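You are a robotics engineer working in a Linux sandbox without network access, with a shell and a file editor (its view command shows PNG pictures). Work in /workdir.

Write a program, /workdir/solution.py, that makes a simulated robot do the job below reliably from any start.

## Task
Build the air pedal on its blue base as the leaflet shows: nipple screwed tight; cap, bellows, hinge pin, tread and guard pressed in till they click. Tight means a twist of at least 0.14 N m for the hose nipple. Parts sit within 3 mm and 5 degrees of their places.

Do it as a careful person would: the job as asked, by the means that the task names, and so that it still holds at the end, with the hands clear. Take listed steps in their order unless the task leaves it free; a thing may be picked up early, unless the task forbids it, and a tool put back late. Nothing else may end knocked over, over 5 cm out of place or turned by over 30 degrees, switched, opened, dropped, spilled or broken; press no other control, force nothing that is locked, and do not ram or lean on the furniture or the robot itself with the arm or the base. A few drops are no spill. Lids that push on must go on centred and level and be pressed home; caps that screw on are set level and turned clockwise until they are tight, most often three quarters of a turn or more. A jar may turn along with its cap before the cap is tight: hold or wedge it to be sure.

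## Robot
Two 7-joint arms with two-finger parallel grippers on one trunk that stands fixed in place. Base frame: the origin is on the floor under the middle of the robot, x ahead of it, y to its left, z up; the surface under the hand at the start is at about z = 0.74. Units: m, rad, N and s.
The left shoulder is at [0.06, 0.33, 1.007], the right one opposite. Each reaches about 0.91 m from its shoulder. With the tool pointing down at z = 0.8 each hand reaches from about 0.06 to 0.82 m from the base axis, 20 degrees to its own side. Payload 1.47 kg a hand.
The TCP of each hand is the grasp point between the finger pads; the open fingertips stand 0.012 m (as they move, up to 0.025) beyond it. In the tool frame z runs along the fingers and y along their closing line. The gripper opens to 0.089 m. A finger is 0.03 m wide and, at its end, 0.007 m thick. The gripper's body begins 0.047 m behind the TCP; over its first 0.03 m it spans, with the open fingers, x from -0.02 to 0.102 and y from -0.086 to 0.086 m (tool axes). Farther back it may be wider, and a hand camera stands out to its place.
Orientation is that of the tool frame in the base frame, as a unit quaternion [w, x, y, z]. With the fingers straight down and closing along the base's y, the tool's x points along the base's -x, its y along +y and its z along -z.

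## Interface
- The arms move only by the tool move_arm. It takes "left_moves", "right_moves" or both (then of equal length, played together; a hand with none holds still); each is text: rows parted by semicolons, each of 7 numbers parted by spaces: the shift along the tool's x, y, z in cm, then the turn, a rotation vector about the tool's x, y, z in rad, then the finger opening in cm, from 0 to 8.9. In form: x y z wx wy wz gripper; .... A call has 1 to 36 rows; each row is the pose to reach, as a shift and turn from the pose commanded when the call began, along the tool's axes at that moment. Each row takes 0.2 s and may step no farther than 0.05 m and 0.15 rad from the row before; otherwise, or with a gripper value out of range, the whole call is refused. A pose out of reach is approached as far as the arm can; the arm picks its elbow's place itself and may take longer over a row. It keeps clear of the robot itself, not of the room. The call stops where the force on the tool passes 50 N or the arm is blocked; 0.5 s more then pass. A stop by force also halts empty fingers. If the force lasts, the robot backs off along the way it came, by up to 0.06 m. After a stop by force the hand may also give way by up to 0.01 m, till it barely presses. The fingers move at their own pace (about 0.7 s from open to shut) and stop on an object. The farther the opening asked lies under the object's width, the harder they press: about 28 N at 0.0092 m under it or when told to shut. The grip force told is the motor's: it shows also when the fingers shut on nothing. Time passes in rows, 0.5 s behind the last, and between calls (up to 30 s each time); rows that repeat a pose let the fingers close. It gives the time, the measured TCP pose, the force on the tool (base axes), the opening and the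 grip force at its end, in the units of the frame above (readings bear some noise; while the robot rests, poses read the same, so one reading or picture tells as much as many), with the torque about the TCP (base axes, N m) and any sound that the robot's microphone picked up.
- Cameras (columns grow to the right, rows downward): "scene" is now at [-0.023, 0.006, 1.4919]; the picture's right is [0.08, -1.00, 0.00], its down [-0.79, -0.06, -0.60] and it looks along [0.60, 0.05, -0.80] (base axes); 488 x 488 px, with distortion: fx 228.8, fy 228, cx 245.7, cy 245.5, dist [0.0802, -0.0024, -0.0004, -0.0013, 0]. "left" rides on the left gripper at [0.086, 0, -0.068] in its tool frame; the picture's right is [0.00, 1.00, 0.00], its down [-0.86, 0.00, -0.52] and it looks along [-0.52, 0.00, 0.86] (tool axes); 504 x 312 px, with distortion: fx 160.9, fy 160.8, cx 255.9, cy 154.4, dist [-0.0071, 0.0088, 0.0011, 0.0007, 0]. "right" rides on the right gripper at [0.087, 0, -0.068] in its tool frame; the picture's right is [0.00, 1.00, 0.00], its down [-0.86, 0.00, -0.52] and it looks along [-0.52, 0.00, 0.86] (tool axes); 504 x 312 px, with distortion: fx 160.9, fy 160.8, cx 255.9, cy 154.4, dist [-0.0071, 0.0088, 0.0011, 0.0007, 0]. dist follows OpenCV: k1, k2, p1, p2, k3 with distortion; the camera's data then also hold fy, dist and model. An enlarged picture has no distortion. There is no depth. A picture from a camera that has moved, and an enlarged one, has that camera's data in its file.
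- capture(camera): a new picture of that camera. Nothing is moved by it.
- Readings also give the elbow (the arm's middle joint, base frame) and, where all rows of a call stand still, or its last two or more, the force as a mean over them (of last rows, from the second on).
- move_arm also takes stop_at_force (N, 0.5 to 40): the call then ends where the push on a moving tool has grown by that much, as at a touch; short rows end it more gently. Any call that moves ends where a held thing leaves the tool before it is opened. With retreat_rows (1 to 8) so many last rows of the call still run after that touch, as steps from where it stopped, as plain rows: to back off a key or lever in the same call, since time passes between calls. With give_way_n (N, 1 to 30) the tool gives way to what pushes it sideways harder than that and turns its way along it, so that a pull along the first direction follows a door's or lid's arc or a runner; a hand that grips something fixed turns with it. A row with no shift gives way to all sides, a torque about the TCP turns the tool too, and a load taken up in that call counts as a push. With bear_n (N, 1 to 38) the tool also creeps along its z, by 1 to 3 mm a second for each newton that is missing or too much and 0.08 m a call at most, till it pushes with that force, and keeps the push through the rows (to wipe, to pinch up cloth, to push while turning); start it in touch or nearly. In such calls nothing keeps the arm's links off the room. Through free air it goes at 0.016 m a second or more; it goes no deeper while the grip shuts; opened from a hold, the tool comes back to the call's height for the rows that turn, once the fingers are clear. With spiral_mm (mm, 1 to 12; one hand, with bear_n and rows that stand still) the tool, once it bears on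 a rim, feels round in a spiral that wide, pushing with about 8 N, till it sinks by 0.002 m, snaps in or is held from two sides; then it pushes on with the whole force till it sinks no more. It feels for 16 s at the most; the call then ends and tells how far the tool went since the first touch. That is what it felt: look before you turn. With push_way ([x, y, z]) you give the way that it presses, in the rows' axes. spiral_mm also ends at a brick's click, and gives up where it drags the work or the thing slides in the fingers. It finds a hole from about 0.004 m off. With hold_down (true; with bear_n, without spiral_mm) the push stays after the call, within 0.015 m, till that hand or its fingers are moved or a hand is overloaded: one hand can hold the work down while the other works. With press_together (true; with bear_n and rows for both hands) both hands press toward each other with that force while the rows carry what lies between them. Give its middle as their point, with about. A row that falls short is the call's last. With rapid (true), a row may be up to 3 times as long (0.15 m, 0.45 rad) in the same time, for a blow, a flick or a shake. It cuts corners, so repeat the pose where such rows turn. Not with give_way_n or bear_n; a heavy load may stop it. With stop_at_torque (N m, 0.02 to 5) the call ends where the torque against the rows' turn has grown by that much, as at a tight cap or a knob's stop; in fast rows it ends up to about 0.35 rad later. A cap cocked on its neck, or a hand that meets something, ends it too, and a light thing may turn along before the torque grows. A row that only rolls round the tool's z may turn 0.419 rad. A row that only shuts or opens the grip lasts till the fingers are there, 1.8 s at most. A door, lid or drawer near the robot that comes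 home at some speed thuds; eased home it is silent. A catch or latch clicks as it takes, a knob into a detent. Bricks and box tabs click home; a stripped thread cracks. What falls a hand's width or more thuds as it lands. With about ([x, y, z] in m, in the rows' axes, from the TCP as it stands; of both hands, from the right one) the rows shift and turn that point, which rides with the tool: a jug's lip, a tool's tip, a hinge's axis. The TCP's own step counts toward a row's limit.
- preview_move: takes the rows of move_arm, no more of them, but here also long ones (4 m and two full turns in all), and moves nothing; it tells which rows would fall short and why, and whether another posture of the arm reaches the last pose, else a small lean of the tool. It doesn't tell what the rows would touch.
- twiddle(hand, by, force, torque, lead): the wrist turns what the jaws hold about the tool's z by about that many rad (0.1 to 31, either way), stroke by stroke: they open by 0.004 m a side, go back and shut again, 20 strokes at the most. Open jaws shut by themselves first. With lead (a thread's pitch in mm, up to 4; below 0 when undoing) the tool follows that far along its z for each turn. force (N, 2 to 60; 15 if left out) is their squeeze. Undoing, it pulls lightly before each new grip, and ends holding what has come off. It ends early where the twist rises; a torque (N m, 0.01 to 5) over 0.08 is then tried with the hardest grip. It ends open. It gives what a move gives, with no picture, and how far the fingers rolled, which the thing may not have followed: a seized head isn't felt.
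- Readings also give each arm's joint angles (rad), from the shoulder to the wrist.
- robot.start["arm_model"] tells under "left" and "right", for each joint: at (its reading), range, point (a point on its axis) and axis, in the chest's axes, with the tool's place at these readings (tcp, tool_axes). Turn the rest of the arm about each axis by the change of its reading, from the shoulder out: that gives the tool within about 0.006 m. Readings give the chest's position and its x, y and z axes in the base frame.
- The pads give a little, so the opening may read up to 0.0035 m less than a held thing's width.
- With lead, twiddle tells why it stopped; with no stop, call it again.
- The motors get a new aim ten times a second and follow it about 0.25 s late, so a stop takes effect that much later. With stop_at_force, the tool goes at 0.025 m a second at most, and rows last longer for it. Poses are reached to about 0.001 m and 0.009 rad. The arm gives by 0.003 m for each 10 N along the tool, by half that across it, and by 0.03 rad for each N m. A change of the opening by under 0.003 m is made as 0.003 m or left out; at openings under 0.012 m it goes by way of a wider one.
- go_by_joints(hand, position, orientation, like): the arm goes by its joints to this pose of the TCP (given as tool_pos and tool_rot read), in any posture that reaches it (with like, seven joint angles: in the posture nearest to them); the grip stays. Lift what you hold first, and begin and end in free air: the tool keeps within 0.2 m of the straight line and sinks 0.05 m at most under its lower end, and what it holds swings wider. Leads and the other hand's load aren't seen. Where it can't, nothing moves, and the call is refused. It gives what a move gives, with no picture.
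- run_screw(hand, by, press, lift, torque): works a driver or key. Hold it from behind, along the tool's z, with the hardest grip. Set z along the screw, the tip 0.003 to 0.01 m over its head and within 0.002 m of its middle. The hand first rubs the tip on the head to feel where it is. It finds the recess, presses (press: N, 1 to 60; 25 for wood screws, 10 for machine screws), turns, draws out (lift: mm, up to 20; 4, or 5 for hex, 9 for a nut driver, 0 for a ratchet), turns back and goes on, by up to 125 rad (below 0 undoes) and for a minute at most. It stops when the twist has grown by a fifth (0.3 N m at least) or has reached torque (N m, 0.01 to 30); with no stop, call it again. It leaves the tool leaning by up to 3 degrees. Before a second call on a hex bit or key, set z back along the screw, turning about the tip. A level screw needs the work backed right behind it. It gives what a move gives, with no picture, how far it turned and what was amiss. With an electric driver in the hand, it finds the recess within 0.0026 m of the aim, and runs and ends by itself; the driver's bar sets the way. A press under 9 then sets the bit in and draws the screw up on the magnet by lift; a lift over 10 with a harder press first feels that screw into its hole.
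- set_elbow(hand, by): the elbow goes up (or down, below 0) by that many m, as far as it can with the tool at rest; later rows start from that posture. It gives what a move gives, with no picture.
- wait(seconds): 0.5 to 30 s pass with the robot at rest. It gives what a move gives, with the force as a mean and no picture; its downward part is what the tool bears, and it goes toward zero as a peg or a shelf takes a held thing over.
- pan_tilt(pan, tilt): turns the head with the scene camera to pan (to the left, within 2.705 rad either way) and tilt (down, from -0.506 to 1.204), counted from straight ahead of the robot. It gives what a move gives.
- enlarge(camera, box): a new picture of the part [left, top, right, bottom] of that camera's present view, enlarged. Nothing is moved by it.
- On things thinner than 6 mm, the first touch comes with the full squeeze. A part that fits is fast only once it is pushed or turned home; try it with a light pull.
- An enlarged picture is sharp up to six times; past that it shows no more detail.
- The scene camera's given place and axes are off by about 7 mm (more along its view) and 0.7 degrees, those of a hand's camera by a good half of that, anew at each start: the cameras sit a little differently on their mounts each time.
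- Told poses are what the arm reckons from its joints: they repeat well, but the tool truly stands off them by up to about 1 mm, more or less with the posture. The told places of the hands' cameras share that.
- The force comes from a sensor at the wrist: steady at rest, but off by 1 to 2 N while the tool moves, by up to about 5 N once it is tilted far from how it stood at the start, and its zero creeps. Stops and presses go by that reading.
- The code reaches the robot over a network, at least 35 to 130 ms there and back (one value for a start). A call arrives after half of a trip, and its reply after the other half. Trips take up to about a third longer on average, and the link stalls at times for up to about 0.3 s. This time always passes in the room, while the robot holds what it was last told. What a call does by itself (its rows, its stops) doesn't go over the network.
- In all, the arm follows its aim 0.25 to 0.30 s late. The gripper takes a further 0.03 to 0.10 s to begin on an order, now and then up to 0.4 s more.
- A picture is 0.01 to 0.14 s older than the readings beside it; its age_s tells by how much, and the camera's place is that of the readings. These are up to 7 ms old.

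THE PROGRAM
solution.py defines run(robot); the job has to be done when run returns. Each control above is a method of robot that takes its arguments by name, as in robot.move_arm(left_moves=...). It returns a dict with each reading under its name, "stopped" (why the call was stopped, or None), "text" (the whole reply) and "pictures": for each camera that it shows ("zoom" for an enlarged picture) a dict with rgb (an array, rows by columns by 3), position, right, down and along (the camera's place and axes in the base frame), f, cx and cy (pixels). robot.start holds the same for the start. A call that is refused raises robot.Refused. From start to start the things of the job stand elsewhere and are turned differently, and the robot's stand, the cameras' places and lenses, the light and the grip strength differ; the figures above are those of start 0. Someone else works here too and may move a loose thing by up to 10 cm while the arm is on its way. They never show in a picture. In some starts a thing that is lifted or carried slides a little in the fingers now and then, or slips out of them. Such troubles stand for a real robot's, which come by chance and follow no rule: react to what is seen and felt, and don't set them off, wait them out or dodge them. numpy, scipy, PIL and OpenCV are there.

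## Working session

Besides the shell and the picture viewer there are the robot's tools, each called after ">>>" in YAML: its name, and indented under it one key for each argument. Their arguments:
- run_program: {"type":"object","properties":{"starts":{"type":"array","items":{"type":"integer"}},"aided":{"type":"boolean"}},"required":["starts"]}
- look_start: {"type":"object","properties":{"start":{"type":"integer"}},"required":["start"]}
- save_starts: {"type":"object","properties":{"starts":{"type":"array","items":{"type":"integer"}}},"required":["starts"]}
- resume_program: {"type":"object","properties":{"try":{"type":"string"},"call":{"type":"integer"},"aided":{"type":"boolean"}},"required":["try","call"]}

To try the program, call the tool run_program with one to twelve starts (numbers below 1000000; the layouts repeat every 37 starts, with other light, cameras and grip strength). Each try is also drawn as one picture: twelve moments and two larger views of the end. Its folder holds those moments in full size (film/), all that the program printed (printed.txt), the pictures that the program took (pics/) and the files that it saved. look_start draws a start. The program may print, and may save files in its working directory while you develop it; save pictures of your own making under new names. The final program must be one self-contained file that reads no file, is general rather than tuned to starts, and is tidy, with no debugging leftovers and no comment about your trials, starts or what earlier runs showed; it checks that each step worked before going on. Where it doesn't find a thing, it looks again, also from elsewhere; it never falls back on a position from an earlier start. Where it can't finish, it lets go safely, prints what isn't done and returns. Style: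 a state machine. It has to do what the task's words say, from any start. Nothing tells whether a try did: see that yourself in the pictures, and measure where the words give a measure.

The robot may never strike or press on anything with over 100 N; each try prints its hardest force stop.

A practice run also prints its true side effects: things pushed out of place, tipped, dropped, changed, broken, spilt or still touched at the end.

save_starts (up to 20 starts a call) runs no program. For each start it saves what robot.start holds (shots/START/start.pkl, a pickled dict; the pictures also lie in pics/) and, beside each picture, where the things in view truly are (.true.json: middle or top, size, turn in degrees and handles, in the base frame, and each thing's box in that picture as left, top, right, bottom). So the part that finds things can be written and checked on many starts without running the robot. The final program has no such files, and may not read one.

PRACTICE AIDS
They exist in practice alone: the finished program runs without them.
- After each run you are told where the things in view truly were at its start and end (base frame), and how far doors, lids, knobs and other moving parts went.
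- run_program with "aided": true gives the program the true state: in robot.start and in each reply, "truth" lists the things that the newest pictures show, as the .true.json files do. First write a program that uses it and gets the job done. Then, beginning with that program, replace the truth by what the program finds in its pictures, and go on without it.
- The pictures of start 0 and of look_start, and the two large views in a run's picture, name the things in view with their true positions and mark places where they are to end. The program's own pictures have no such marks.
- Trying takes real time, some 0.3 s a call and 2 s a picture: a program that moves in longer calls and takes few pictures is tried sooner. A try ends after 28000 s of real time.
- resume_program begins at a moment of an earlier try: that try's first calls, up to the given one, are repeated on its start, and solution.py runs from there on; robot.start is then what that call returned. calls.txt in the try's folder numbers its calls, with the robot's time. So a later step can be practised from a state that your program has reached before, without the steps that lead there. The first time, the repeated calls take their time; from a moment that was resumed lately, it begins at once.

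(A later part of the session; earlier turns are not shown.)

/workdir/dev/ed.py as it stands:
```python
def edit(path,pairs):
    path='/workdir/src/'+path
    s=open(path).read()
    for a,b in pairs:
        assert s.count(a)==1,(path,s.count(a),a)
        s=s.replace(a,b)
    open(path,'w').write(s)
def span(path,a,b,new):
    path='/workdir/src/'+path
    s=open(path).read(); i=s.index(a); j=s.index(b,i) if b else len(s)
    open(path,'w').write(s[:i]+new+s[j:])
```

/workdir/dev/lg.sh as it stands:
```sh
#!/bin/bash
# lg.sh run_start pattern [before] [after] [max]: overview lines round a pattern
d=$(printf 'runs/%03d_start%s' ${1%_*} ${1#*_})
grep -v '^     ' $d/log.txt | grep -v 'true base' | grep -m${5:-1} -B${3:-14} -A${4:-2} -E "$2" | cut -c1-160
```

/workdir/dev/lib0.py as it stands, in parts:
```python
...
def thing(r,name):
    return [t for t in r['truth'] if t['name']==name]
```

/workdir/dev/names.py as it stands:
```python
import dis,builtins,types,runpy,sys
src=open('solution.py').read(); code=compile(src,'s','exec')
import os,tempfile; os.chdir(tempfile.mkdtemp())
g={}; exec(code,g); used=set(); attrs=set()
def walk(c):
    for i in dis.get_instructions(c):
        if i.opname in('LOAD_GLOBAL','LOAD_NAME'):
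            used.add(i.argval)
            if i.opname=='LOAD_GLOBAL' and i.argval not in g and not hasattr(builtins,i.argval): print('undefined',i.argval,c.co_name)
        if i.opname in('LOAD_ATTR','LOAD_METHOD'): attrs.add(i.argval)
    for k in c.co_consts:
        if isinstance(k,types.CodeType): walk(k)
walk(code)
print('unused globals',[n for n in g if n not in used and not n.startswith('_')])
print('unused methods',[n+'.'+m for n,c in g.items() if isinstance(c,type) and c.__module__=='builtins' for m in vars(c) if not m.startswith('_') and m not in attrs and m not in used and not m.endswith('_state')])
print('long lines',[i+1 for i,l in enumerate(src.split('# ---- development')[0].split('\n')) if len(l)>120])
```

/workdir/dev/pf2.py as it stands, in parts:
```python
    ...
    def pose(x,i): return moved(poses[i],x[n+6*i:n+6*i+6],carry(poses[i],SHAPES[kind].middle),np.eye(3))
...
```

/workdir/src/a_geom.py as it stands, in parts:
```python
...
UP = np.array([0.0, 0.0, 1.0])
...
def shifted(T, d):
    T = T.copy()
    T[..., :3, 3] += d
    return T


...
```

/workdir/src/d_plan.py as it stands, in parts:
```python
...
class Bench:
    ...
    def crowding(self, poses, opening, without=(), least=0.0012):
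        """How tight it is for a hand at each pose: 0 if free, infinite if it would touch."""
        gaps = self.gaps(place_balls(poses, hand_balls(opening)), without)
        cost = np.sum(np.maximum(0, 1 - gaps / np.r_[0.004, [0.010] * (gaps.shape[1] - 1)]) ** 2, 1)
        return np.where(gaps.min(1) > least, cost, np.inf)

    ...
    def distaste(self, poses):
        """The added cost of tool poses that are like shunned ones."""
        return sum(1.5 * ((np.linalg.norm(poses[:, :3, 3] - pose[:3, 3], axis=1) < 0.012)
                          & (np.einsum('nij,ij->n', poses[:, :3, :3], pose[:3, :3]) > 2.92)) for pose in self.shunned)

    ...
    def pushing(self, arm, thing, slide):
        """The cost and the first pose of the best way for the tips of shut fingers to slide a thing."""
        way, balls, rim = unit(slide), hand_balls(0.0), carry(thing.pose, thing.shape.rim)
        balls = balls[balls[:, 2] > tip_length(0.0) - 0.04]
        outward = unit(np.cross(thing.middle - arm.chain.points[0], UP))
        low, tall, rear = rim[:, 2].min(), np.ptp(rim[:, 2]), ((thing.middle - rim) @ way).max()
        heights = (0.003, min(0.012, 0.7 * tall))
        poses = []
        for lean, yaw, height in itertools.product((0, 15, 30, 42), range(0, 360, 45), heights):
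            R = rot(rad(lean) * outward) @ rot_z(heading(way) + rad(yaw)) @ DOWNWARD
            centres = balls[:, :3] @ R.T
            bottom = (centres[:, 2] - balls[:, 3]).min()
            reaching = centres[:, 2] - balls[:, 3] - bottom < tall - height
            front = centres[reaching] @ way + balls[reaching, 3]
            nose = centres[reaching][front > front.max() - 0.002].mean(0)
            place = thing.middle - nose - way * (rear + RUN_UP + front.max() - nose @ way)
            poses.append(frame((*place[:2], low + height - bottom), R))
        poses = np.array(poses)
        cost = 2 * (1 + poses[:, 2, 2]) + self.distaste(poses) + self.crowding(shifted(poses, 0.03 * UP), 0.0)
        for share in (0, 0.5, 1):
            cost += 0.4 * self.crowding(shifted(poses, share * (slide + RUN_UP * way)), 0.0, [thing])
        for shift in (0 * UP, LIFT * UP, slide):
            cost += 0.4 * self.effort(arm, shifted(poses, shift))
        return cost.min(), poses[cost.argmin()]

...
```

```bash
cd /workdir && python3 - <<'E'
import sys; sys.path.insert(0,'dev')
from ed import *
edit('d_plan.py',[('''        """The cost and the first pose of the best way for the tips of shut fingers to slide a thing."""
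''','''        """The cost and the first pose of the best way for the tips of shut fingers to slide a thing.

        They push low down if they can, but high up to topple a thing that stands on its head."""
'''),("""        heights = (0.003, min(0.012, 0.7 * tall))
        poses = []
""","""        heights = (0.003, min(0.012, 0.7 * tall))[::-1 if thing.pose[2, 2] < -0.9 else 1]
        poses, cost = [], []
"""),("""        poses = np.array(poses)
        cost = 2 * (1 + poses[:, 2, 2]) + self.distaste(poses) + self.crowding(shifted(poses, 0.03 * UP), 0.0)
""","""            cost.append(2 * (1 + R[2, 2]) + 0.6 * (height != heights[0]))
        poses = np.array(poses)
        cost += self.distaste(poses) + self.crowding(shifted(poses, 0.03 * UP), 0.0)
""")])
E
python3 - <<'E'
import numpy as np
c=[1.0,2.0]; c+=np.array([1.,1.]); print(c)
E
```

```text
[2. 3.]
```

```bash
cd /workdir && python3 - <<'E'
import sys; sys.path.insert(0,'dev')
from ed import *
edit('d_plan.py',[("""        poses = np.array(poses)
        cost += self.distaste(poses) + self.crowding(shifted(poses, 0.03""","""        poses, cost = np.array(poses), np.array(cost)
        cost += self.distaste(poses) + self.crowding(shifted(poses, 0.03""")])
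E
python3 dev/stress.py 2 90 spring,nipple,cap 53,8,42 | cut -c1-200; bash dev/mk.sh dev/z_debug.py; python3 dev/names.py
```

```text
ok   8 29 nipple rest 0 by guard [620. 213. 752.] 48s  linf SHOVE(guard l [ 0. 25.] True) l1.4 l0.8
ok   42 25 nipple rest 2 by treadle [625. 153. 752.] 39s  linf SHOVE(treadle l [43. 25.] True) l1.5 l0.8
ok   53 8 spring rest 1 by treadle [764. 125. 748.] 30s  linf SHOVE(treadle l [-50.   0.] True) l1.9 l1.4 l0.4
unused globals ['run']
unused methods []
long lines []
```

>>> run_program:
  starts: [32,34,14,35,1,2,3,5,10,16,30,33]
  aided: true

```text
start 32: the program ran to its end; ended at 773 s after 579 calls; force stops 0; side effects: none; picture: runs/044_start32/film.png
truly, at the start (base frame, m): return spring middle [0.719, -0.164, 0.755], turned 4.0 degrees; return spring middle [0.514, -0.018, 0.755], turned -124.0 degrees; pedal treadle middle [0.689, 0.086, 0.753], turned -85.0 degrees; hose nipple middle [0.561, -0.161, 0.752], turned 171.0 degrees; dust cap middle [0.77, -0.152, 0.747], turned -119.0 degrees; air bellows middle [0.487, 0.062, 0.755], turned -140.0 degrees; hinge pin middle [0.683, -0.296, 0.757], turned -75.0 degrees; ribbed tread middle [0.565, 0.248, 0.749], turned 57.0 degrees; toe guard middle [0.738, 0.217, 0.765], turned -67.0 degrees; pedal base middle [0.644, -0.05, 0.763], turned -90.0 degrees; tread rest middle [0.59, 0.185, 0.748], turned -90.0 degrees; pedal parts board middle [0.714, -0.304, 0.75], turned -85.0 degrees
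truly, at the end (base frame, m): return spring middle [0.658, -0.036, 0.766], turned 146.0 degrees; pedal treadle middle [0.62, -0.047, 0.772], turned -91.0 degrees; hose nipple middle [0.722, -0.049, 0.772], turned 153.0 degrees; dust cap middle [0.722, -0.049, 0.785], turned 98.0 degrees; air bellows middle [0.614, -0.047, 0.766], turned -164.0 degrees; hinge pin middle [0.569, -0.053, 0.772], turned -176.0 degrees; ribbed tread middle [0.627, -0.047, 0.787], turned 88.0 degrees; toe guard middle [0.669, -0.048, 0.799], turned 89.0 degrees; belt pulley middle [0.453, 0.455, 0.749], turned -90.0 degrees; cooling fan middle [0.455, 0.55, 0.746], turned -90.0 degrees; carbon brush middle [0.52, 0.491, 0.756], turned -95.0 degrees; carbon brush middle [0.52, 0.564, 0.756], turned -85.0 degrees; bearing board middle [0.55, 0.495, 0.75], turned -90.0 degrees; shaft collar middle [0.582, 0.468, 0.756], turned -90.0 degrees; ball bearing middle [0.582, 0.522, 0.759], turned -90.0 degrees; shaft cap middle [0.582, 0.414, 0.756], turned -90.0 degrees
fitted: the nipple
fitted: the cap
fitted: the bellows
fitted: the spring
fitted: the spring
fitted: the treadle
fitted: the pin
fitted: the tread
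fitted: the guard
The air pedal is built.

start 34: the program ran to its end; ended at 788 s after 581 calls; force stops 0; side effects: none; picture: runs/044_start34/film.png
truly, at the start (base frame, m): return spring middle [0.393, -0.107, 0.755], turned -169.0 degrees; return spring middle [0.468, -0.268, 0.755], turned 109.0 degrees; pedal treadle middle [0.402, 0.123, 0.753], turned 146.0 degrees; hose nipple middle [0.508, -0.174, 0.752], turned 123.0 degrees; dust cap middle [0.7, -0.319, 0.747], turned 142.0 degrees; air bellows middle [0.766, 0.319, 0.755], turned -22.0 degrees; hinge pin middle [0.562, -0.165, 0.757], turned -104.0 degrees; ribbed tread middle [0.571, 0.162, 0.746], turned -100.0 degrees; toe guard middle [0.707, 0.21, 0.765], turned 19.0 degrees; tread rest middle [0.54, 0.235, 0.748], turned -90.0 degrees; pedal base middle [0.594, 0.0, 0.763], turned -90.0 degrees; pedal parts board middle [0.585, -0.187, 0.75], turned -114.0 degrees; shaft cap middle [0.532, 0.464, 0.756], turned -90.0 degrees; green motor wire middle [0.576, -0.509, 0.748]; motor armature middle [0.66, 0.48, 0.854], turned -90.0 degrees
truly, at the end (base frame, m): return spring middle [0.609, 0.015, 0.766], turned 101.0 degrees; return spring middle [0.609, -0.011, 0.766], turned 86.0 degrees; pedal treadle middle [0.571, 0.003, 0.772], turned -91.0 degrees; hose nipple middle [0.673, 0.001, 0.772], turned 135.0 degrees; dust cap middle [0.673, 0.001, 0.785], turned -169.0 degrees; air bellows middle [0.565, 0.003, 0.766], turned -75.0 degrees; hinge pin middle [0.52, -0.004, 0.772], turned -4.0 degrees; ribbed tread middle [0.578, 0.003, 0.787], turned 89.0 degrees; toe guard middle [0.62, 0.002, 0.799], turned 89.0 degrees; belt pulley middle [0.403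, 0.505, 0.749], turned -90.0 degrees; carbon brush middle [0.47, 0.541, 0.756], turned -95.0 degrees; cooling fan middle [0.405, 0.6, 0.746], turned -90.0 degrees; bearing board middle [0.5, 0.545, 0.75], turned -90.0 degrees; shaft cap middle [0.532, 0.464, 0.756], turned -90.0 degrees; carbon brush middle [0.47, 0.614, 0.756], turned -85.0 degrees; shaft collar middle [0.532, 0.518, 0.756], turned -90.0 degrees
fitted: the nipple
fitted: the cap
fitted: the bellows
fitted: the spring
fitted: the spring
fitted: the treadle
fitted: the pin
fitted: the tread
TAKE: the guard has slipped out
fitted: the guard
The air pedal is built.

start 14: the program ran to its end; ended at 834 s after 580 calls; force stops 0; side effects: none; picture: runs/044_start14/film.png
truly, at the start (base frame, m): return spring middle [0.4, -0.007, 0.755], turned -152.0 degrees; return spring middle [0.457, -0.033, 0.755], turned 133.0 degrees; pedal treadle middle [0.636, 0.09, 0.753], turned -81.0 degrees; hose nipple middle [0.639, -0.418, 0.752], turned -73.0 degrees; dust cap middle [0.707, -0.155, 0.747], turned 40.0 degrees; air bellows middle [0.438, -0.25, 0.755], turned -20.0 degrees; hinge pin middle [0.577, -0.22, 0.757], turned -84.0 degrees; ribbed tread middle [0.381, 0.227, 0.746], turned 127.0 degrees; toe guard middle [0.708, 0.236, 0.765], turned -92.0 degrees; tread rest middle [0.54, 0.185, 0.748], turned -90.0 degrees; pedal base middle [0.594, -0.05, 0.763], turned -90.0 degrees; pedal parts board middle [0.606, -0.233, 0.75], turned -95.0 degrees; shaft cap middle [0.532, 0.414, 0.756], turned -90.0 degrees; motor armature middle [0.66, 0.43, 0.854], turned -90.0 degrees; belt pulley middle [0.403, 0.455, 0.749], turned -90.0 degrees; shaft collar middle [0.532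, 0.468, 0.756], turned -90.0 degrees
truly, at the end (base frame, m): return spring middle [0.607, -0.06, 0.766], turned 3.0 degrees; return spring middle [0.609, -0.035, 0.766], turned 42.0 degrees; pedal treadle middle [0.571, -0.046, 0.772], turned -92.0 degrees; hose nipple middle [0.673, -0.049, 0.772], turned 92.0 degrees; dust cap middle [0.673, -0.049, 0.786], turned -93.0 degrees; air bellows middle [0.565, -0.046, 0.766], turned 44.0 degrees; hinge pin middle [0.52, -0.052, 0.772], turned -4.0 degrees; ribbed tread middle [0.577, -0.046, 0.787], turned -92.0 degrees; toe guard middle [0.62, -0.048, 0.799], turned 89.0 degrees; belt pulley middle [0.403, 0.455, 0.749], turned -90.0 degrees; cooling fan middle [0.405, 0.55, 0.746], turned -90.0 degrees; carbon brush middle [0.47, 0.491, 0.756], turned -95.0 degrees; carbon brush middle [0.47, 0.564, 0.756], turned -85.0 degrees; bearing board middle [0.5, 0.495, 0.75], turned -90.0 degrees; shaft collar middle [0.532, 0.468, 0.756], turned -90.0 degrees; ball bearing middle [0.532, 0.522, 0.759], turned -90.0 degrees
PUT_DOWN: the right arm was stopped: stopped (right hand): the held thing left the tool; the commanded pose is now the measured one
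fitted: the nipple
fitted: the cap
fitted: the bellows
TAKE: the spring has been moved
fitted: the spring
fitted: the spring
fitted: the treadle
fitted: the pin
fitted: the tread
TAKE: the guard has slipped out
fitted: the guard
The air pedal is built.

start 35: the program ran to its end; ended at 744 s after 528 calls; force stops 0; side effects: none; picture: runs/044_start35/film.png
truly, at the start (base frame, m): return spring middle [0.555, -0.233, 0.755], turned 96.0 degrees; return spring middle [0.492, -0.128, 0.755], turned 92.0 degrees; pedal treadle middle [0.739, 0.168, 0.753], turned -98.0 degrees; hose nipple middle [0.481, -0.079, 0.752], turned -56.0 degrees; dust cap middle [0.717, -0.052, 0.747], turned -112.0 degrees; air bellows middle [0.504, 0.346, 0.755], turned -45.0 degrees; hinge pin middle [0.715, -0.155, 0.757], turned -101.0 degrees; ribbed tread middle [0.453, 0.197, 0.759], turned -68.0 degrees; toe guard middle [0.726, 0.325, 0.765], turned -129.0 degrees; tread rest middle [0.485, 0.206, 0.748], turned -101.0 degrees; pedal parts board middle [0.739, -0.176, 0.75], turned -112.0 degrees; green motor wire middle [0.626, -0.459, 0.748]; pedal base middle [0.644, 0.05, 0.763], turned -90.0 degrees; black motor wire middle [0.648, -0.475, 0.75]; green spade terminal middle [0.559, -0.536, 0.743], turned -180.0 degrees; white motor wire middle [0.669, -0.49, 0.753]
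truly, at the end (base frame, m): return spring middle [0.659, 0.039, 0.766], turned 73.0 degrees; return spring middle [0.659, 0.065, 0.766], turned -179.0 degrees; pedal treadle middle [0.621, 0.054, 0.772], turned -91.0 degrees; hose nipple middle [0.723, 0.051, 0.772], turned -137.0 degrees; dust cap middle [0.723, 0.051, 0.785], turned -105.0 degrees; air bellows middle [0.615, 0.053, 0.766], turned 88.0 degrees; hinge pin middle [0.57, 0.047, 0.772], turned -179.0 degrees; ribbed tread middle [0.628, 0.053, 0.787], turned -92.0 degrees; toe guard middle [0.67, 0.052, 0.799], turned 89.0 degrees; belt pulley middle [0.453, 0.555, 0.749], turned -90.0 degrees; carbon brush middle [0.52, 0.591, 0.756], turned -95.0 degrees; cooling fan middle [0.455, 0.65, 0.746], turned -90.0 degrees; green spade terminal middle [0.559, -0.536, 0.743], turned -180.0 degrees; shaft cap middle [0.582, 0.514, 0.756], turned -90.0 degrees; bearing board middle [0.55, 0.595, 0.75], turned -90.0 degrees; shaft collar middle [0.582, 0.568, 0.756], turned -90.0 degrees
fitted: the nipple
fitted: the cap
fitted: the bellows
fitted: the spring
fitted: the spring
fitted: the treadle
fitted: the pin
fitted: the tread
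fitted: the guard
The air pedal is built.

start 1: the program ran to its end; ended at 874 s after 611 calls; force stops 0; side effects: none; picture: runs/044_start1/film.png
truly, at the start (base frame, m): return spring middle [0.543, -0.085, 0.748], turned -112.0 degrees; return spring middle [0.753, 0.052, 0.755], turned -57.0 degrees; pedal treadle middle [0.69, 0.241, 0.753], turned 165.0 degrees; hose nipple middle [0.472, -0.138, 0.752], turned 104.0 degrees; dust cap middle [0.662, -0.303, 0.747], turned -131.0 degrees; air bellows middle [0.431, -0.031, 0.755], turned 11.0 degrees; hinge pin middle [0.586, -0.12, 0.757], turned -98.0 degrees; ribbed tread middle [0.526, 0.307, 0.752], turned -19.0 degrees; toe guard middle [0.71, 0.373, 0.765], turned -175.0 degrees; tread rest middle [0.49, 0.25, 0.748], turned -96.0 degrees; pedal parts board middle [0.609, -0.142, 0.75], turned -113.0 degrees; pedal base middle [0.594, 0.05, 0.763], turned -90.0 degrees; shaft cap middle [0.532, 0.514, 0.756], turned -90.0 degrees; belt pulley middle [0.403, 0.555, 0.749], turned -90.0 degrees; motor armature middle [0.66, 0.53, 0.854], turned -90.0 degrees
truly, at the end (base frame, m): return spring middle [0.608, 0.038, 0.766], turned 36.0 degrees; return spring middle [0.609, 0.065, 0.766], turned 9.0 degrees; pedal treadle middle [0.571, 0.052, 0.772], turned -91.0 degrees; hose nipple middle [0.673, 0.051, 0.772], turned -137.0 degrees; dust cap middle [0.674, 0.051, 0.786], turned -122.0 degrees; air bellows middle [0.565, 0.053, 0.766], turned -37.0 degrees; hinge pin middle [0.52, 0.047, 0.772], turned -179.0 degrees; ribbed tread middle [0.578, 0.052, 0.787], turned 88.0 degrees; toe guard middle [0.62, 0.052, 0.799], turned -91.0 degrees; belt pulley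 middle [0.403, 0.555, 0.749], turned -90.0 degrees; carbon brush middle [0.47, 0.591, 0.756], turned -95.0 degrees; shaft cap middle [0.532, 0.514, 0.756], turned -90.0 degrees; green spade terminal middle [0.509, -0.536, 0.743], turned -180.0 degrees; cooling fan middle [0.405, 0.65, 0.746], turned -90.0 degrees; bearing board middle [0.5, 0.595, 0.75], turned -90.0 degrees; shaft collar middle [0.532, 0.568, 0.756], turned -90.0 degrees
fitted: the nipple
fitted: the cap
fitted: the bellows
fitted: the spring
fitted: the spring
fitted: the treadle
fitted: the pin
fitted: the tread
fitted: the guard
The air pedal is built.

start 2: the program ran to its end; ended at 1116 s after 827 calls; force stops 0; side effects: none; picture: runs/044_start2/film.png
truly, at the start (base frame, m): return spring middle [0.54, -0.325, 0.755], turned -31.0 degrees; return spring middle [0.567, -0.153, 0.755], turned 53.0 degrees; pedal treadle middle [0.718, 0.07, 0.753], turned -93.0 degrees; hose nipple middle [0.642, -0.25, 0.752], turned -172.0 degrees; dust cap middle [0.672, -0.387, 0.747], turned 13.0 degrees; air bellows middle [0.524, 0.0, 0.755], turned 77.0 degrees; hinge pin middle [0.735, -0.201, 0.757], turned -73.0 degrees; ribbed tread middle [0.493, 0.144, 0.753], turned 71.0 degrees; toe guard middle [0.84, 0.204, 0.765], turned 44.0 degrees; tread rest middle [0.565, 0.136, 0.748], turned -78.0 degrees; pedal base middle [0.694, -0.05, 0.763], turned -90.0 degrees
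truly, at the end (base frame, m): return spring middle [0.706, -0.041, 0.766], turned 3.0 degrees; return spring middle [0.705, -0.067, 0.766], turned 25.0 degrees; pedal treadle middle [0.669, -0.049, 0.772], turned -96.0 degrees; hose nipple middle [0.77, -0.06, 0.772], turned 78.0 degrees; dust cap middle [0.77, -0.06, 0.785], turned 101.0 degrees; air bellows middle [0.663, -0.05, 0.766], turned 6.0 degrees; hinge pin middle [0.618, -0.052, 0.772], turned -8.0 degrees; ribbed tread middle [0.676, -0.05, 0.787], turned 85.0 degrees; toe guard middle [0.718, -0.055, 0.799], turned 84.0 degrees; belt pulley middle [0.503, 0.455, 0.749], turned -90.0 degrees; cooling fan middle [0.505, 0.55, 0.746], turned -90.0 degrees; carbon brush middle [0.57, 0.491, 0.756], turned -95.0 degrees; carbon brush middle [0.57, 0.564, 0.756], turned -85.0 degrees; bearing board middle [0.6, 0.495, 0.75], turned -90.0 degrees; shaft collar middle [0.632, 0.468, 0.756], turned -90.0 degrees; ball bearing middle [0.632, 0.522, 0.759], turned -90.0 degrees
SEAT: the nipple has slipped out
fitted: the nipple
TAKE: the cap has been moved
fitted: the cap
fitted: the bellows
fitted: the spring
fitted: the spring
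fitted: the treadle
fitted: the pin
fitted: the tread
fitted: the guard
The air pedal is built.

start 3: the program ran to its end; ended at 748 s after 538 calls; force stops 0; side effects: none; picture: runs/044_start3/film.png
truly, at the start (base frame, m): return spring middle [0.537, -0.259, 0.755], turned -122.0 degrees; return spring middle [0.575, -0.147, 0.755], turned 3.0 degrees; pedal treadle middle [0.726, 0.262, 0.753], turned -48.0 degrees; hose nipple middle [0.788, -0.101, 0.752], turned -88.0 degrees; dust cap middle [0.463, -0.07, 0.747], turned 89.0 degrees; air bellows middle [0.58, -0.009, 0.755], turned 5.0 degrees; hinge pin middle [0.651, -0.126, 0.757], turned -71.0 degrees; ribbed tread middle [0.602, 0.231, 0.746], turned 166.0 degrees; toe guard middle [0.769, 0.434, 0.765], turned 101.0 degrees; tread rest middle [0.59, 0.335, 0.748], turned -90.0 degrees; motor armature middle [0.71, 0.58, 0.854], turned -90.0 degrees; shaft cap middle [0.582, 0.564, 0.756], turned -90.0 degrees; pedal base middle [0.644, 0.1, 0.763], turned -90.0 degrees; pedal parts board middle [0.683, -0.132, 0.75], turned -82.0 degrees; shaft collar middle [0.582, 0.618, 0.756], turned -90.0 degrees; belt pulley middle [0.453, 0.605, 0.749], turned -90.0 degrees
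truly, at the end (base frame, m): return spring middle [0.659, 0.116, 0.766], turned 91.0 degrees; pedal treadle middle [0.622, 0.105, 0.772], turned -92.0 degrees; hose nipple middle [0.724, 0.102, 0.772], turned 100.0 degrees; dust cap middle [0.724, 0.102, 0.786], turned -113.0 degrees; air bellows middle [0.616, 0.105, 0.766], turned -86.0 degrees; hinge pin middle [0.571, 0.099, 0.772], turned -179.0 degrees; ribbed tread middle [0.628, 0.105, 0.787], turned -92.0 degrees; toe guard middle [0.671, 0.104, 0.799], turned 88.0 degrees; belt pulley middle [0.453, 0.605, 0.749], turned -90.0 degrees; green spade terminal middle [0.559, -0.486, 0.743], turned -180.0 degrees; carbon brush middle [0.52, 0.641, 0.756], turned -95.0 degrees; shaft cap middle [0.582, 0.564, 0.756], turned -90.0 degrees; cooling fan middle [0.455, 0.7, 0.746], turned -90.0 degrees; black spade terminal middle [0.599, -0.486, 0.743], turned -180.0 degrees; bearing board middle [0.55, 0.645, 0.75], turned -90.0 degrees; shaft collar middle [0.582, 0.618, 0.756], turned -90.0 degrees
fitted: the nipple
fitted: the cap
fitted: the bellows
fitted: the spring
fitted: the spring
fitted: the treadle
fitted: the pin
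fitted: the tread
fitted: the guard
The air pedal is built.

start 5: the program ran to its end; ended at 663 s after 495 calls; force stops 0; side effects: none; picture: runs/044_start5/film.png
truly, at the start (base frame, m): return spring middle [0.53, -0.162, 0.755], turned -134.0 degrees; return spring middle [0.741, -0.068, 0.755], turned 122.0 degrees; pedal treadle middle [0.609, 0.095, 0.753], turned -83.0 degrees; hose nipple middle [0.632, -0.413, 0.752], turned -144.0 degrees; dust cap middle [0.443, -0.182, 0.747], turned -74.0 degrees; air bellows middle [0.437, -0.094, 0.755], turned 148.0 degrees; hinge pin middle [0.594, -0.287, 0.757], turned -69.0 degrees; ribbed tread middle [0.422, 0.119, 0.746], turned -176.0 degrees; toe guard middle [0.689, 0.242, 0.765], turned -151.0 degrees; pedal parts board middle [0.626, -0.292, 0.75], turned -80.0 degrees; tread rest middle [0.54, 0.185, 0.748], turned -90.0 degrees; bench motor cord middle [0.751, -0.459, 0.753]; pedal base middle [0.594, -0.05, 0.763], turned -90.0 degrees; green motor wire middle [0.576, -0.559, 0.748]; black motor wire middle [0.598, -0.575, 0.75]; white motor wire middle [0.619, -0.59, 0.753]
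truly, at the end (base frame, m): return spring middle [0.607, -0.037, 0.766], turned -46.0 degrees; return spring middle [0.607, -0.062, 0.766], turned 76.0 degrees; pedal treadle middle [0.57, -0.048, 0.772], turned -92.0 degrees; hose nipple middle [0.672, -0.051, 0.772], turned -160.0 degrees; dust cap middle [0.672, -0.051, 0.786], turned 88.0 degrees; air bellows middle [0.564, -0.048, 0.766], turned 103.0 degrees; hinge pin middle [0.519, -0.053, 0.772], turned -175.0 degrees; ribbed tread middle [0.577, -0.048, 0.787], turned 88.0 degrees; toe guard middle [0.619, -0.049, 0.799], turned 88.0 degrees; belt pulley middle [0.403, 0.455, 0.749], turned -90.0 degrees; cooling fan middle [0.405, 0.55, 0.746], turned -90.0 degrees; carbon brush middle [0.47, 0.491, 0.756], turned -95.0 degrees; carbon brush middle [0.47, 0.564, 0.756], turned -85.0 degrees; bearing board middle [0.5, 0.495, 0.75], turned -90.0 degrees; shaft collar middle [0.532, 0.468, 0.756], turned -90.0 degrees; ball bearing middle [0.532, 0.522, 0.759], turned -90.0 degrees
fitted: the nipple
fitted: the cap
fitted: the bellows
fitted: the spring
fitted: the spring
fitted: the treadle
fitted: the pin
fitted: the tread
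fitted: the guard
The air pedal is built.

start 10: the program ran to its end; ended at 784 s after 579 calls; force stops 0; side effects: none; picture: runs/044_start10/film.png
truly, at the start (base frame, m): return spring middle [0.477, -0.14, 0.755], turned -47.0 degrees; return spring middle [0.633, -0.326, 0.755], turned 95.0 degrees; pedal treadle middle [0.856, 0.223, 0.753], turned 101.0 degrees; hose nipple middle [0.677, -0.253, 0.752], turned 80.0 degrees; dust cap middle [0.543, -0.301, 0.747], turned -173.0 degrees; air bellows middle [0.709, 0.088, 0.755], turned 127.0 degrees; hinge pin middle [0.729, -0.269, 0.757], turned -81.0 degrees; ribbed tread middle [0.636, 0.191, 0.753], turned -157.0 degrees; toe guard middle [0.458, 0.01, 0.765], turned -163.0 degrees; pedal parts board middle [0.758, -0.281, 0.75], turned -92.0 degrees; tread rest middle [0.57, 0.208, 0.748], turned -113.0 degrees; pedal base middle [0.694, -0.05, 0.763], turned -90.0 degrees; green motor wire middle [0.676, -0.559, 0.748]; black motor wire middle [0.698, -0.575, 0.75]; green spade terminal middle [0.609, -0.636, 0.743], turned -180.0 degrees
truly, at the end (base frame, m): return spring middle [0.707, -0.061, 0.766], turned -71.0 degrees; return spring middle [0.708, -0.034, 0.766], turned 140.0 degrees; pedal treadle middle [0.671, -0.047, 0.772], turned -91.0 degrees; hose nipple middle [0.773, -0.048, 0.772], turned 146.0 degrees; dust cap middle [0.773, -0.048, 0.786], turned -169.0 degrees; air bellows middle [0.665, -0.046, 0.766], turned 148.0 degrees; hinge pin middle [0.62, -0.053, 0.772], turned -2.0 degrees; ribbed tread middle [0.677, -0.047, 0.787], turned -91.0 degrees; toe guard middle [0.72, -0.047, 0.799], turned 89.0 degrees; belt pulley middle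 [0.503, 0.455, 0.749], turned -90.0 degrees; cooling fan middle [0.505, 0.55, 0.746], turned -90.0 degrees; carbon brush middle [0.57, 0.491, 0.756], turned -95.0 degrees; carbon brush middle [0.57, 0.564, 0.756], turned -85.0 degrees; bearing board middle [0.6, 0.495, 0.75], turned -90.0 degrees; shaft collar middle [0.632, 0.468, 0.756], turned -90.0 degrees; ball bearing middle [0.632, 0.522, 0.759], turned -90.0 degrees
fitted: the nipple
fitted: the cap
fitted: the bellows
fitted: the spring
fitted: the spring
fitted: the treadle
fitted: the pin
fitted: the tread
fitted: the guard
The air pedal is built.

start 16: the program ran to its end; ended at 828 s after 568 calls; force stops 0; side effects: none; picture: runs/044_start16/film.png
truly, at the start (base frame, m): return spring middle [0.567, -0.138, 0.755], turned -32.0 degrees; return spring middle [0.704, 0.159, 0.755], turned 21.0 degrees; pedal treadle middle [0.467, 0.159, 0.753], turned 32.0 degrees; hose nipple middle [0.773, -0.179, 0.752], turned -130.0 degrees; dust cap middle [0.782, 0.024, 0.747], turned -150.0 degrees; air bellows middle [0.785, 0.11, 0.755], turned 89.0 degrees; hinge pin middle [0.66, -0.151, 0.757], turned -67.0 degrees; ribbed tread middle [0.718, 0.359, 0.746], turned -71.0 degrees; toe guard middle [0.75, 0.242, 0.765], turned 82.0 degrees; tread rest middle [0.59, 0.285, 0.748], turned -90.0 degrees; pedal parts board middle [0.692, -0.155, 0.75], turned -78.0 degrees; pedal base middle [0.644, 0.05, 0.763], turned -90.0 degrees
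truly, at the end (base frame, m): return spring middle [0.658, 0.064, 0.766], turned 57.0 degrees; return spring middle [0.658, 0.039, 0.766], turned -138.0 degrees; pedal treadle middle [0.622, 0.052, 0.772], turned -91.0 degrees; hose nipple middle [0.724, 0.051, 0.772], turned 34.0 degrees; dust cap middle [0.724, 0.051, 0.785], turned -151.0 degrees; air bellows middle [0.616, 0.053, 0.766], turned 86.0 degrees; hinge pin middle [0.57, 0.046, 0.772], turned -176.0 degrees; ribbed tread middle [0.628, 0.052, 0.787], turned -91.0 degrees; toe guard middle [0.671, 0.052, 0.799], turned 89.0 degrees; belt pulley middle [0.453, 0.555, 0.749], turned -90.0 degrees; carbon brush middle [0.52, 0.591, 0.756], turned -95.0 degrees; cooling fan middle [0.455, 0.65, 0.746], turned -90.0 degrees; green spade terminal middle [0.559, -0.536, 0.743], turned -180.0 degrees; shaft cap middle [0.582, 0.514, 0.756], turned -90.0 degrees; bearing board middle [0.55, 0.595, 0.75], turned -90.0 degrees; shaft collar middle [0.582, 0.568, 0.756], turned -90.0 degrees
fitted: the nipple
fitted: the cap
fitted: the bellows
fitted: the spring
fitted: the spring
fitted: the treadle
fitted: the pin
fitted: the tread
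fitted: the guard
The air pedal is built.

start 30: the program ran to its end; ended at 838 s after 575 calls; force stops 0; side effects: none; picture: runs/044_start30/film.png
truly, at the start (base frame, m): return spring middle [0.704, 0.039, 0.755], turned 176.0 degrees; return spring middle [0.562, -0.33, 0.755], turned -141.0 degrees; pedal treadle middle [0.721, 0.096, 0.753], turned -94.0 degrees; hose nipple middle [0.577, -0.276, 0.752], turned -32.0 degrees; dust cap middle [0.515, -0.336, 0.747], turned -114.0 degrees; air bellows middle [0.523, 0.057, 0.755], turned -70.0 degrees; hinge pin middle [0.684, -0.24, 0.757], turned -48.0 degrees; ribbed tread middle [0.792, -0.003, 0.746], turned -180.0 degrees; toe guard middle [0.764, 0.215, 0.765], turned -10.0 degrees; tread rest middle [0.59, 0.185, 0.748], turned -90.0 degrees; shaft cap middle [0.582, 0.414, 0.756], turned -90.0 degrees; motor armature middle [0.71, 0.43, 0.854], turned -90.0 degrees; belt pulley middle [0.453, 0.455, 0.749], turned -90.0 degrees; shaft collar middle [0.582, 0.468, 0.756], turned -90.0 degrees; carbon brush middle [0.52, 0.491, 0.756], turned -95.0 degrees; bearing board middle [0.55, 0.495, 0.75], turned -90.0 degrees
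truly, at the end (base frame, m): return spring middle [0.658, -0.063, 0.766], turned -163.0 degrees; return spring middle [0.659, -0.036, 0.766], turned -97.0 degrees; pedal treadle middle [0.621, -0.048, 0.772], turned -91.0 degrees; hose nipple middle [0.723, -0.05, 0.772], turned -149.0 degrees; dust cap middle [0.723, -0.05, 0.785], turned 168.0 degrees; air bellows middle [0.615, -0.048, 0.766], turned -162.0 degrees; hinge pin middle [0.57, -0.054, 0.772], turned -179.0 degrees; ribbed tread middle [0.628, -0.049, 0.787], turned -91.0 degrees; toe guard middle [0.67, -0.049, 0.799], turned 89.0 degrees; belt pulley middle [0.453, 0.455, 0.749], turned -90.0 degrees; cooling fan middle [0.455, 0.55, 0.746], turned -90.0 degrees; carbon brush middle [0.52, 0.491, 0.756], turned -95.0 degrees; carbon brush middle [0.52, 0.564, 0.756], turned -85.0 degrees; bearing board middle [0.55, 0.495, 0.75], turned -90.0 degrees; shaft collar middle [0.582, 0.468, 0.756], turned -90.0 degrees; ball bearing middle [0.582, 0.522, 0.759], turned -90.0 degrees
fitted: the nipple
fitted: the cap
fitted: the bellows
fitted: the spring
fitted: the spring
fitted: the treadle
fitted: the pin
fitted: the tread
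fitted: the guard
The air pedal is built.

start 33: the program ran to its end; ended at 910 s after 600 calls; force stops 0; side effects: none; picture: runs/044_start33/film.png
truly, at the start (base frame, m): return spring middle [0.784, -0.266, 0.755], turned -158.0 degrees; return spring middle [0.728, 0.119, 0.755], turned -149.0 degrees; pedal treadle middle [0.667, 0.189, 0.753], turned 97.0 degrees; hose nipple middle [0.681, -0.142, 0.761], turned 151.0 degrees; dust cap middle [0.404, -0.065, 0.747], turned -54.0 degrees; air bellows middle [0.413, 0.063, 0.755], turned 22.0 degrees; hinge pin middle [0.613, -0.125, 0.757], turned -87.0 degrees; ribbed tread middle [0.381, 0.251, 0.746], turned 170.0 degrees; toe guard middle [0.682, 0.335, 0.765], turned 133.0 degrees; tread rest middle [0.54, 0.285, 0.748], turned -90.0 degrees; pedal base middle [0.594, 0.05, 0.763], turned -90.0 degrees; pedal parts board middle [0.645, -0.129, 0.75], turned -76.0 degrees; shaft cap middle [0.532, 0.514, 0.756], turned -90.0 degrees
truly, at the end (base frame, m): return spring middle [0.608, 0.038, 0.766], turned 66.0 degrees; return spring middle [0.607, 0.064, 0.766], turned -83.0 degrees; pedal treadle middle [0.571, 0.051, 0.772], turned -91.0 degrees; hose nipple middle [0.673, 0.05, 0.772], turned 33.0 degrees; dust cap middle [0.673, 0.05, 0.785], turned -135.0 degrees; air bellows middle [0.565, 0.052, 0.766], turned 88.0 degrees; hinge pin middle [0.52, 0.045, 0.772], turned -179.0 degrees; ribbed tread middle [0.577, 0.051, 0.787], turned 89.0 degrees; toe guard middle [0.62, 0.051, 0.799], turned 89.0 degrees; belt pulley middle [0.403, 0.555, 0.749], turned -90.0 degrees; carbon brush middle [0.47, 0.591, 0.756], turned -95.0 degrees; shaft cap middle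 [0.532, 0.514, 0.756], turned -90.0 degrees; green spade terminal middle [0.509, -0.536, 0.743], turned -180.0 degrees; cooling fan middle [0.405, 0.65, 0.746], turned -90.0 degrees; shaft collar middle [0.532, 0.568, 0.756], turned -90.0 degrees; bearing board middle [0.5, 0.595, 0.75], turned -90.0 degrees
SEAT: something is in the way of the nipple
fitted: the nipple
fitted: the cap
fitted: the bellows
fitted: the spring
fitted: the spring
fitted: the treadle
fitted: the pin
fitted: the tread
fitted: the guard
The air pedal is built.
```

```bash
cd /workdir && grep -E "^[A-Z!]|plan|   base|twist|push depth" runs/044_start2/log.txt | cut -c1-150 | head -90
```

```text
ORIENT step 0 nipple  [calls 0 views 0 real 0s] l tilt 0 yaw 0 camv
SURVEY step 0 nipple  [calls 18 views 11 real 85s] l tilt 0 yaw 90 camv
   base v11 scene [0.81] at [695.2 -48.6 740.0] -0.3 moved [-1.4 0.0 -0.0][0.0 0.0 0.0]
TAKE step 0 nipple  [calls 18 views 25 real 208s] l tilt 0 yaw 90 camv
   plan nipple right cost 0.78 w 24 tilt 52 yaw -171 cam^ 
SEAT step 0 nipple  [calls 26 views 27 real 242s] r tilt 51 yaw -172 cam^
   base v27 right [0.79] at [695.5 -48.0 740.3] -0.3 moved [0.3 0.6 0.3][-0.0 0.0 -0.0]
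   base v28 right [0.77] at [695.3 -48.4 740.3] -0.3 moved [-0.2 -0.3 0.1][-0.0 0.0 0.0]
   push depth 22.0 limit 4 -> went 6.1 side [0.1 0.0 0.0] force 4.3 clicks 0
!! SETBACK the nipple has slipped out
RECOVER step 0 nipple  [calls 41 views 29 real 277s] r tilt 38 yaw 44 camv
SURVEY step 0 nipple  [calls 43 views 29 real 279s] r tilt 38 yaw 44 camv
   base v29 scene [0.79] at [695.2 -48.6 740.1] -0.3 moved [-0.1 -0.3 -0.3][0.0 -0.1 -0.0]
TAKE step 0 nipple  [calls 45 views 36 real 356s] r tilt 0 yaw -89 camv
   plan nipple right cost 0.57 w 24 tilt 23 yaw 2 camv 
TAKE step 0 nipple  [calls 48 views 37 real 374s] r tilt 23 yaw 2 camv
   plan nipple right cost 0.44 w 24 tilt 22 yaw -59 cam^ 
TAKE step 0 nipple  [calls 51 views 38 real 398s] r tilt 22 yaw -59 cam^
   plan nipple right cost 0.47 w 24 tilt 25 yaw -106 cam^ 
SEAT step 0 nipple  [calls 59 views 40 real 453s] r tilt 23 yaw -110 cam^
PUT_DOWN step 0 nipple  [calls 59 views 40 real 453s] r tilt 23 yaw -110 cam^
   push depth 20.0 limit 2 -> went 1.0 side [0.1 -0.4 0.0] force 2.6 clicks 0
SURVEY step 0 nipple  [calls 66 views 40 real 480s] r tilt 23 yaw -110 cam^
   base v40 scene [0.79] at [694.7 -49.5 740.0] -0.8 moved [-0.5 -0.9 -0.0][0.0 0.0 -0.5]
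TAKE step 0 nipple  [calls 67 views 43 real 506s] r tilt 0 yaw -89 camv
   plan nipple right cost 0.43 w 24 tilt 23 yaw -134 cam^ 
SEAT step 0 nipple  [calls 75 views 45 real 556s] r tilt 21 yaw -134 cam^
PUT_DOWN step 0 nipple  [calls 75 views 45 real 556s] r tilt 21 yaw -134 cam^
   push depth 20.0 limit 2 -> went 0.9 side [0.0 -0.3 0.0] force 3.8 clicks 0
SURVEY step 0 nipple  [calls 83 views 45 real 575s] r tilt 21 yaw -134 cam^
   base v45 scene [0.78] at [694.2 -50.3 740.0] -1.2 moved [-0.5 -0.8 -0.0][0.0 0.0 -0.4]
TAKE step 0 nipple  [calls 84 views 49 real 601s] r tilt 0 yaw -90 camv
   plan nipple right cost 0.43 w 24 tilt 23 yaw -134 cam^ 
SEAT step 0 nipple  [calls 92 views 51 real 644s] r tilt 24 yaw -134 cam^
PUT_DOWN step 0 nipple  [calls 92 views 51 real 644s] r tilt 24 yaw -134 cam^
   push depth 20.0 limit 2 -> went 1.1 side [0.0 -0.3 0.0] force 4.2 clicks 0
SURVEY step 0 nipple  [calls 100 views 51 real 665s] r tilt 24 yaw -134 cam^
   base v51 scene [0.80] at [693.4 -51.1 740.0] -1.8 moved [-0.8 -0.8 0.0][-0.0 0.0 -0.6]
TAKE step 0 nipple  [calls 101 views 54 real 683s] r tilt 0 yaw -89 camv
   plan nipple right cost 0.43 w 24 tilt 24 yaw -134 cam^ 
SEAT step 0 nipple  [calls 109 views 56 real 721s] r tilt 21 yaw -134 cam^
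PUT_DOWN step 0 nipple  [calls 109 views 56 real 721s] r tilt 21 yaw -134 cam^
   push depth 20.0 limit 2 -> went 0.9 side [0.5 -0.6 0.0] force 4.7 clicks 0
SURVEY step 0 nipple  [calls 117 views 56 real 738s] r tilt 21 yaw -134 cam^
   base v56 scene [0.78] at [693.0 -52.2 740.1] -2.5 moved [-0.3 -1.1 0.0][-0.0 0.0 -0.7]
TAKE step 0 nipple  [calls 118 views 59 real 756s] r tilt 0 yaw -89 camv
   plan nipple right cost 0.43 w 24 tilt 22 yaw -157 cam^ 
SEAT step 0 nipple  [calls 126 views 61 real 791s] r tilt 24 yaw -156 cam^
PUT_DOWN step 0 nipple  [calls 126 views 61 real 791s] r tilt 24 yaw -156 cam^
   push depth 20.0 limit 2 -> went 0.0 side [0.2 -0.1 0.0] force 4.3 clicks 0
SURVEY step 0 nipple  [calls 134 views 61 real 808s] r tilt 24 yaw -156 cam^
   base v61 scene [0.78] at [692.4 -53.1 740.1] -3.1 moved [-0.6 -0.9 0.0][-0.0 0.0 -0.6]
TAKE step 0 nipple  [calls 135 views 69 real 862s] r tilt 0 yaw -89 camv
   plan nipple right cost 1.77 w 24 tilt 56 yaw -124 cam^ stopover [510.0 278.5 752.2]
PUT_DOWN step 0 nipple  [calls 144 views 71 real 900s] r tilt 56 yaw -116 cam^
   push depth 20.0 limit 2 -> went 4.6 side [0.4 0.8 0.0] force 4.8 clicks 0
TAKE step 0 nipple  [calls 155 views 71 real 932s] r tilt 24 yaw -89 cam^
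   plan nipple right cost 0.84 w 24 tilt 46 yaw -90 cam^ 
SEAT step 0 nipple  [calls 163 views 73 real 957s] r tilt 46 yaw -90 cam^
   base v73 right [0.73] at [692.5 -52.5 740.4] -3.1 moved [0.1 0.6 0.3][-0.0 0.1 -0.1]
   base v74 right [0.68] at [692.5 -52.8 740.4] -3.1 moved [-0.1 -0.3 -0.0][-0.1 0.0 0.0]
   push depth 22.0 limit 4 -> went 4.7 side [0.2 0.2 0.0] force 5.1 clicks 0
   base v75 right [0.66] at [692.5 -52.6 740.7] -3.1 moved [0.0 0.2 0.3][-0.0 -0.0 0.0]
   push depth 22.0 limit 4 -> went 5.4 side [0.5 0.2 0.0] force 4.6 clicks 0
   base v76 right [0.69] at [692.7 -52.7 740.4] -3.0 moved [0.2 -0.1 -0.3][0.0 -0.0 0.0]
   push depth 22.0 limit 4 -> went 5.2 side [0.4 0.2 0.0] force 5.1 clicks 0
   base v77 right [0.67] at [692.5 -52.7 740.4] -3.0 moved [-0.2 -0.0 0.1][-0.0 0.0 0.0]
   push depth 22.0 limit 4 -> went 7.6 side [-0.1 -0.6 0.0] force 5.1 clicks 0
   base v78 right [0.67] at [692.7 -53.2 740.4] -3.2 moved [0.2 -0.5 0.0][-0.0 -0.0 -0.2]
   push depth 22.0 limit 4 -> went 4.9 side [0.2 -0.7 0.0] force 5.4 clicks 0
   base v79 right [0.66] at [692.8 -52.9 740.7] -3.2 moved [0.1 0.3 0.3][0.0 -0.0 0.0]
   push depth 22.0 limit 4 -> went 5.5 side [0.5 0.3 0.0] force 4.2 clicks 0
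   base v80 right [0.69] at [692.7 -52.7 740.4] -3.2 moved [-0.1 0.2 -0.3][0.0 0.0 0.0]
   push depth 22.0 limit 4 -> went 4.9 side [0.1 0.1 0.0] force 4.1 clicks 0
   base v81 right [0.69] at [692.8 -52.7 740.4] -3.2 moved [0.1 0.0 -0.0][-0.0 0.0 -0.0]
   push depth 22.0 limit 4 -> went 8.9 side [0.3 0.1 0.0] force 5.2 clicks 0
CONFIRM step 0 nipple  [calls 251 views 82 real 1134s] r tilt 43 yaw 64 camv
   base v82 right [0.76] at [692.9 -53.4 740.1] -3.6 moved [0.1 -0.7 -0.3][0.1 0.0 -0.3]
FASTEN step 0 nipple  [calls 251 views 83 real 1136s] r tilt 43 yaw 64 camv
   base v83 right [0.78] at [691.9 -53.1 740.2] -3.6 moved [-1.0 0.3 0.1][-0.0 -0.1 -0.0]
     twist 0.061
     twist 0.253
     twist 0.308
     twist 0.308
     twist 0.058
CONFIRM step 0 nipple  [calls 288 views 84 real 1265s] r tilt 23 yaw -108 cam^
   base v84 right [0.79] at [691.7 -53.6 740.4] -3.8 moved [-0.2 -0.5 0.2][-0.0 0.0 -0.2]
SURVEY step 1 cap  [calls 288 views 85 real 1267s] l tilt 0 yaw 90 camv
   base v85 scene [0.77] at [692.0 -54.3 740.2] -3.8 moved [0.2 -0.7 -0.2][0.1 -0.1 -0.0]
TAKE step 1 cap  [calls 289 views 88 real 1279s] l tilt 0 yaw 90 camv
```

```bash
cd /workdir && dev/lg.sh 44_33 'SETBACK' 42 8 | cut -c1-190
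```

```text
   calibrate left 0.75 mount [5.4 -1.3 2.2][-0.16 0.28 0.12] base [594.4 49.6 740.0]
    ~ true nipple [681.0 -142.0 761.0] yaw 151.0 tilt 90 
    ~ true nipple [681.0 -142.0 761.0] yaw 151.0 tilt 90 
    ~ true nipple [681.0 -142.0 761.0] yaw 151.0 tilt 90 
   calibrate right 0.78 mount [-0.8 0.8 8.4][-0.02 0.11 0.07] base [593.3 49.6 740.0]
   calibrate scene 0.80 mount [0.7 -0.8 1.1][-0.21 -0.17 -0.75] base [593.3 49.6 740.0]
   seek v10 scene base 0.84 at [594.6 49.7 762.8] moved [2.0 0.6 0.3][0.0 -0.1 -0.0]
SURVEY step 0 nipple  [calls 18 views 11 real 92s] l tilt 0 yaw 89 camv
   base v11 scene [0.79] at [593.3 49.7 739.9] -0.0 moved [-1.4 -0.1 -0.1][0.0 -0.0 0.0]
   seek v13 scene board 0.87 at [643.8 -130.1 750.5] moved [1.3 -2.6 0.0][0.0 0.0 -1.3]
   seek v14 scene rest 0.89 at [539.2 285.3 748.0] moved [-0.3 1.4 0.0][0.0 -0.0 0.1]
   seek v15 scene guard 1.00 at [681.1 335.5 765.0] moved [-0.0 -0.9 0.0][-0.1 -0.1 -2.5]
   seek v16 scene treadle 0.94 at [666.8 189.0 752.9] moved [-0.6 0.7 -0.1][-0.0 0.1 6.7]
   seek v17 scene tread 1.18 at [379.6 250.9 745.1] moved [0.6 0.8 -0.2][-0.0 0.1 4.8]
   seek v18 scene bellows 1.11 at [412.1 62.9 754.6] moved [1.4 0.4 0.1][-0.0 -0.0 0.0]
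   seek v19 scene pin 0.93 at [612.3 -126.0 757.1] moved [-9.1 4.1 9.0][-0.0 -0.0 -1.3]
   seek v20 scene nipple 0.66 at [679.8 -143.1 761.1] moved [-10.9 2.9 9.0][0.0 -0.0 -1.5]
   seek v21 scene nipple 0.42 at [835.4 -414.3 754.0] moved [4.4 0.9 1.8][68.4 -0.0 73.7]
   seek v22 scene nipple 0.31 at [716.3 323.0 752.2] moved [-6.7 -4.8 0.1][0.0 -0.0 12.5]
   seek v23 scene cap 1.18 at [403.3 -66.3 747.4] moved [0.9 -0.0 -0.0][-0.0 -0.0 3.1]
   seek v24 scene spring 1.15 at [784.1 -267.9 754.8] moved [0.6 -0.0 0.0][0.0 0.0 0.0]
   seek v25 scene spring 1.14 at [727.9 119.0 754.8] moved [0.7 1.2 0.0][-0.0 0.0 0.0]
TAKE step 0 nipple  [calls 18 views 26 real 268s] l tilt 0 yaw 89 camv
   plan nipple right cost 1.53 w 35 tilt 0 yaw -61 camv stopover [514.2 -217.4 752.2]
    ~ true nipple [681.0 -142.0 761.0] yaw 151.0 tilt 90 mine [679.8 -143.1 761.1]
   seek v26 right nipple 0.94 at [680.2 -141.9 761.4] moved [0.4 1.2 0.3][0.0 -0.0 6.9]
    ~ true nipple [681.0 -142.0 761.0] yaw 151.0 tilt 90 mine [680.2 -141.9 761.4]
   refine v27 take_state nipple 0.75 [-0.1 -0.1 -0.1][-0.0 0.0 0.1]
   refine v27 take_state nipple 0.75 [-0.0 -0.1 -0.2][0.0 -0.0 0.1]
PUT_DOWN step 0 nipple  [calls 26 views 28 real 319s] r tilt 0 yaw -54 camv
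   push depth 20.0 limit 2 -> went 5.3 side [0.3 0.0 0.0] force 6.6 clicks 0
TAKE step 0 nipple  [calls 36 views 28 real 338s] r tilt 0 yaw -150 camv
   plan nipple left cost 0.76 w 24 tilt 52 yaw 119 cam^ 
    ~ true nipple [508.0 -211.0 752.0] yaw -150.0 tilt 90 mine [510.0 -210.0 752.2]
   seek v28 left nipple 0.87 at [509.0 -211.9 752.4] moved [-1.0 -1.9 0.2][-0.0 -0.0 -0.4]
    ~ true nipple [508.0 -211.0 752.0] yaw -150.0 tilt 90 mine [509.0 -211.9 752.4]
   refine v29 take_state nipple 0.68 [0.1 0.2 0.2][-0.1 -0.1 -0.1]
   refine v29 take_state nipple 0.66 [0.1 0.1 0.2][-0.1 -0.1 -0.1]
SEAT step 0 nipple  [calls 46 views 30 real 370s] l tilt 52 yaw 119 cam^
    ~ true nipple [672.0 51.0 820.0] yaw -146.0 tilt 1 mine [672.3 49.8 819.5]
   load v30 nipple 0.69/0.74 in tool [-0.7 0.2 -0.4][0.0 -0.0 -0.0]
   base v30 left [0.78] at [594.7 50.2 740.5] -0.2 moved [1.5 0.5 0.6][-0.0 0.1 -0.2]
!! SETBACK something is in the way of the nipple
RECOVER step 0 nipple  [calls 50 views 31 real 387s] l tilt 38 yaw 45 camv
SURVEY step 0 nipple  [calls 52 views 31 real 391s] l tilt 38 yaw 44 camv
   base v31 scene [0.78] at [593.3 49.6 739.9] 0.0 moved [-1.4 -0.6 -0.5][0.0 -0.1 0.2]
   seek v33 scene nipple 0.62 at [757.1 18.8 751.5] moved [6.0 -0.0 -0.6][8.6 -32.3 31.4]
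   seek v34 scene nipple 0.40 at [841.9 -429.7 752.3] moved [10.9 -14.5 0.1][-0.1 0.0 -151.7]
   seek v35 scene nipple 0.30 at [715.7 320.6 752.2] moved [-4.1 -6.5 0.1][0.0 -0.0 13.7]
   seek v36 scene nipple 0.30 at [597.7 -198.8 759.2] moved [-4.9 2.3 7.1][0.0 0.0 -0.1]
TAKE step 0 nipple  [calls 53 views 37 real 448s] l tilt 0 yaw 90 camv
```

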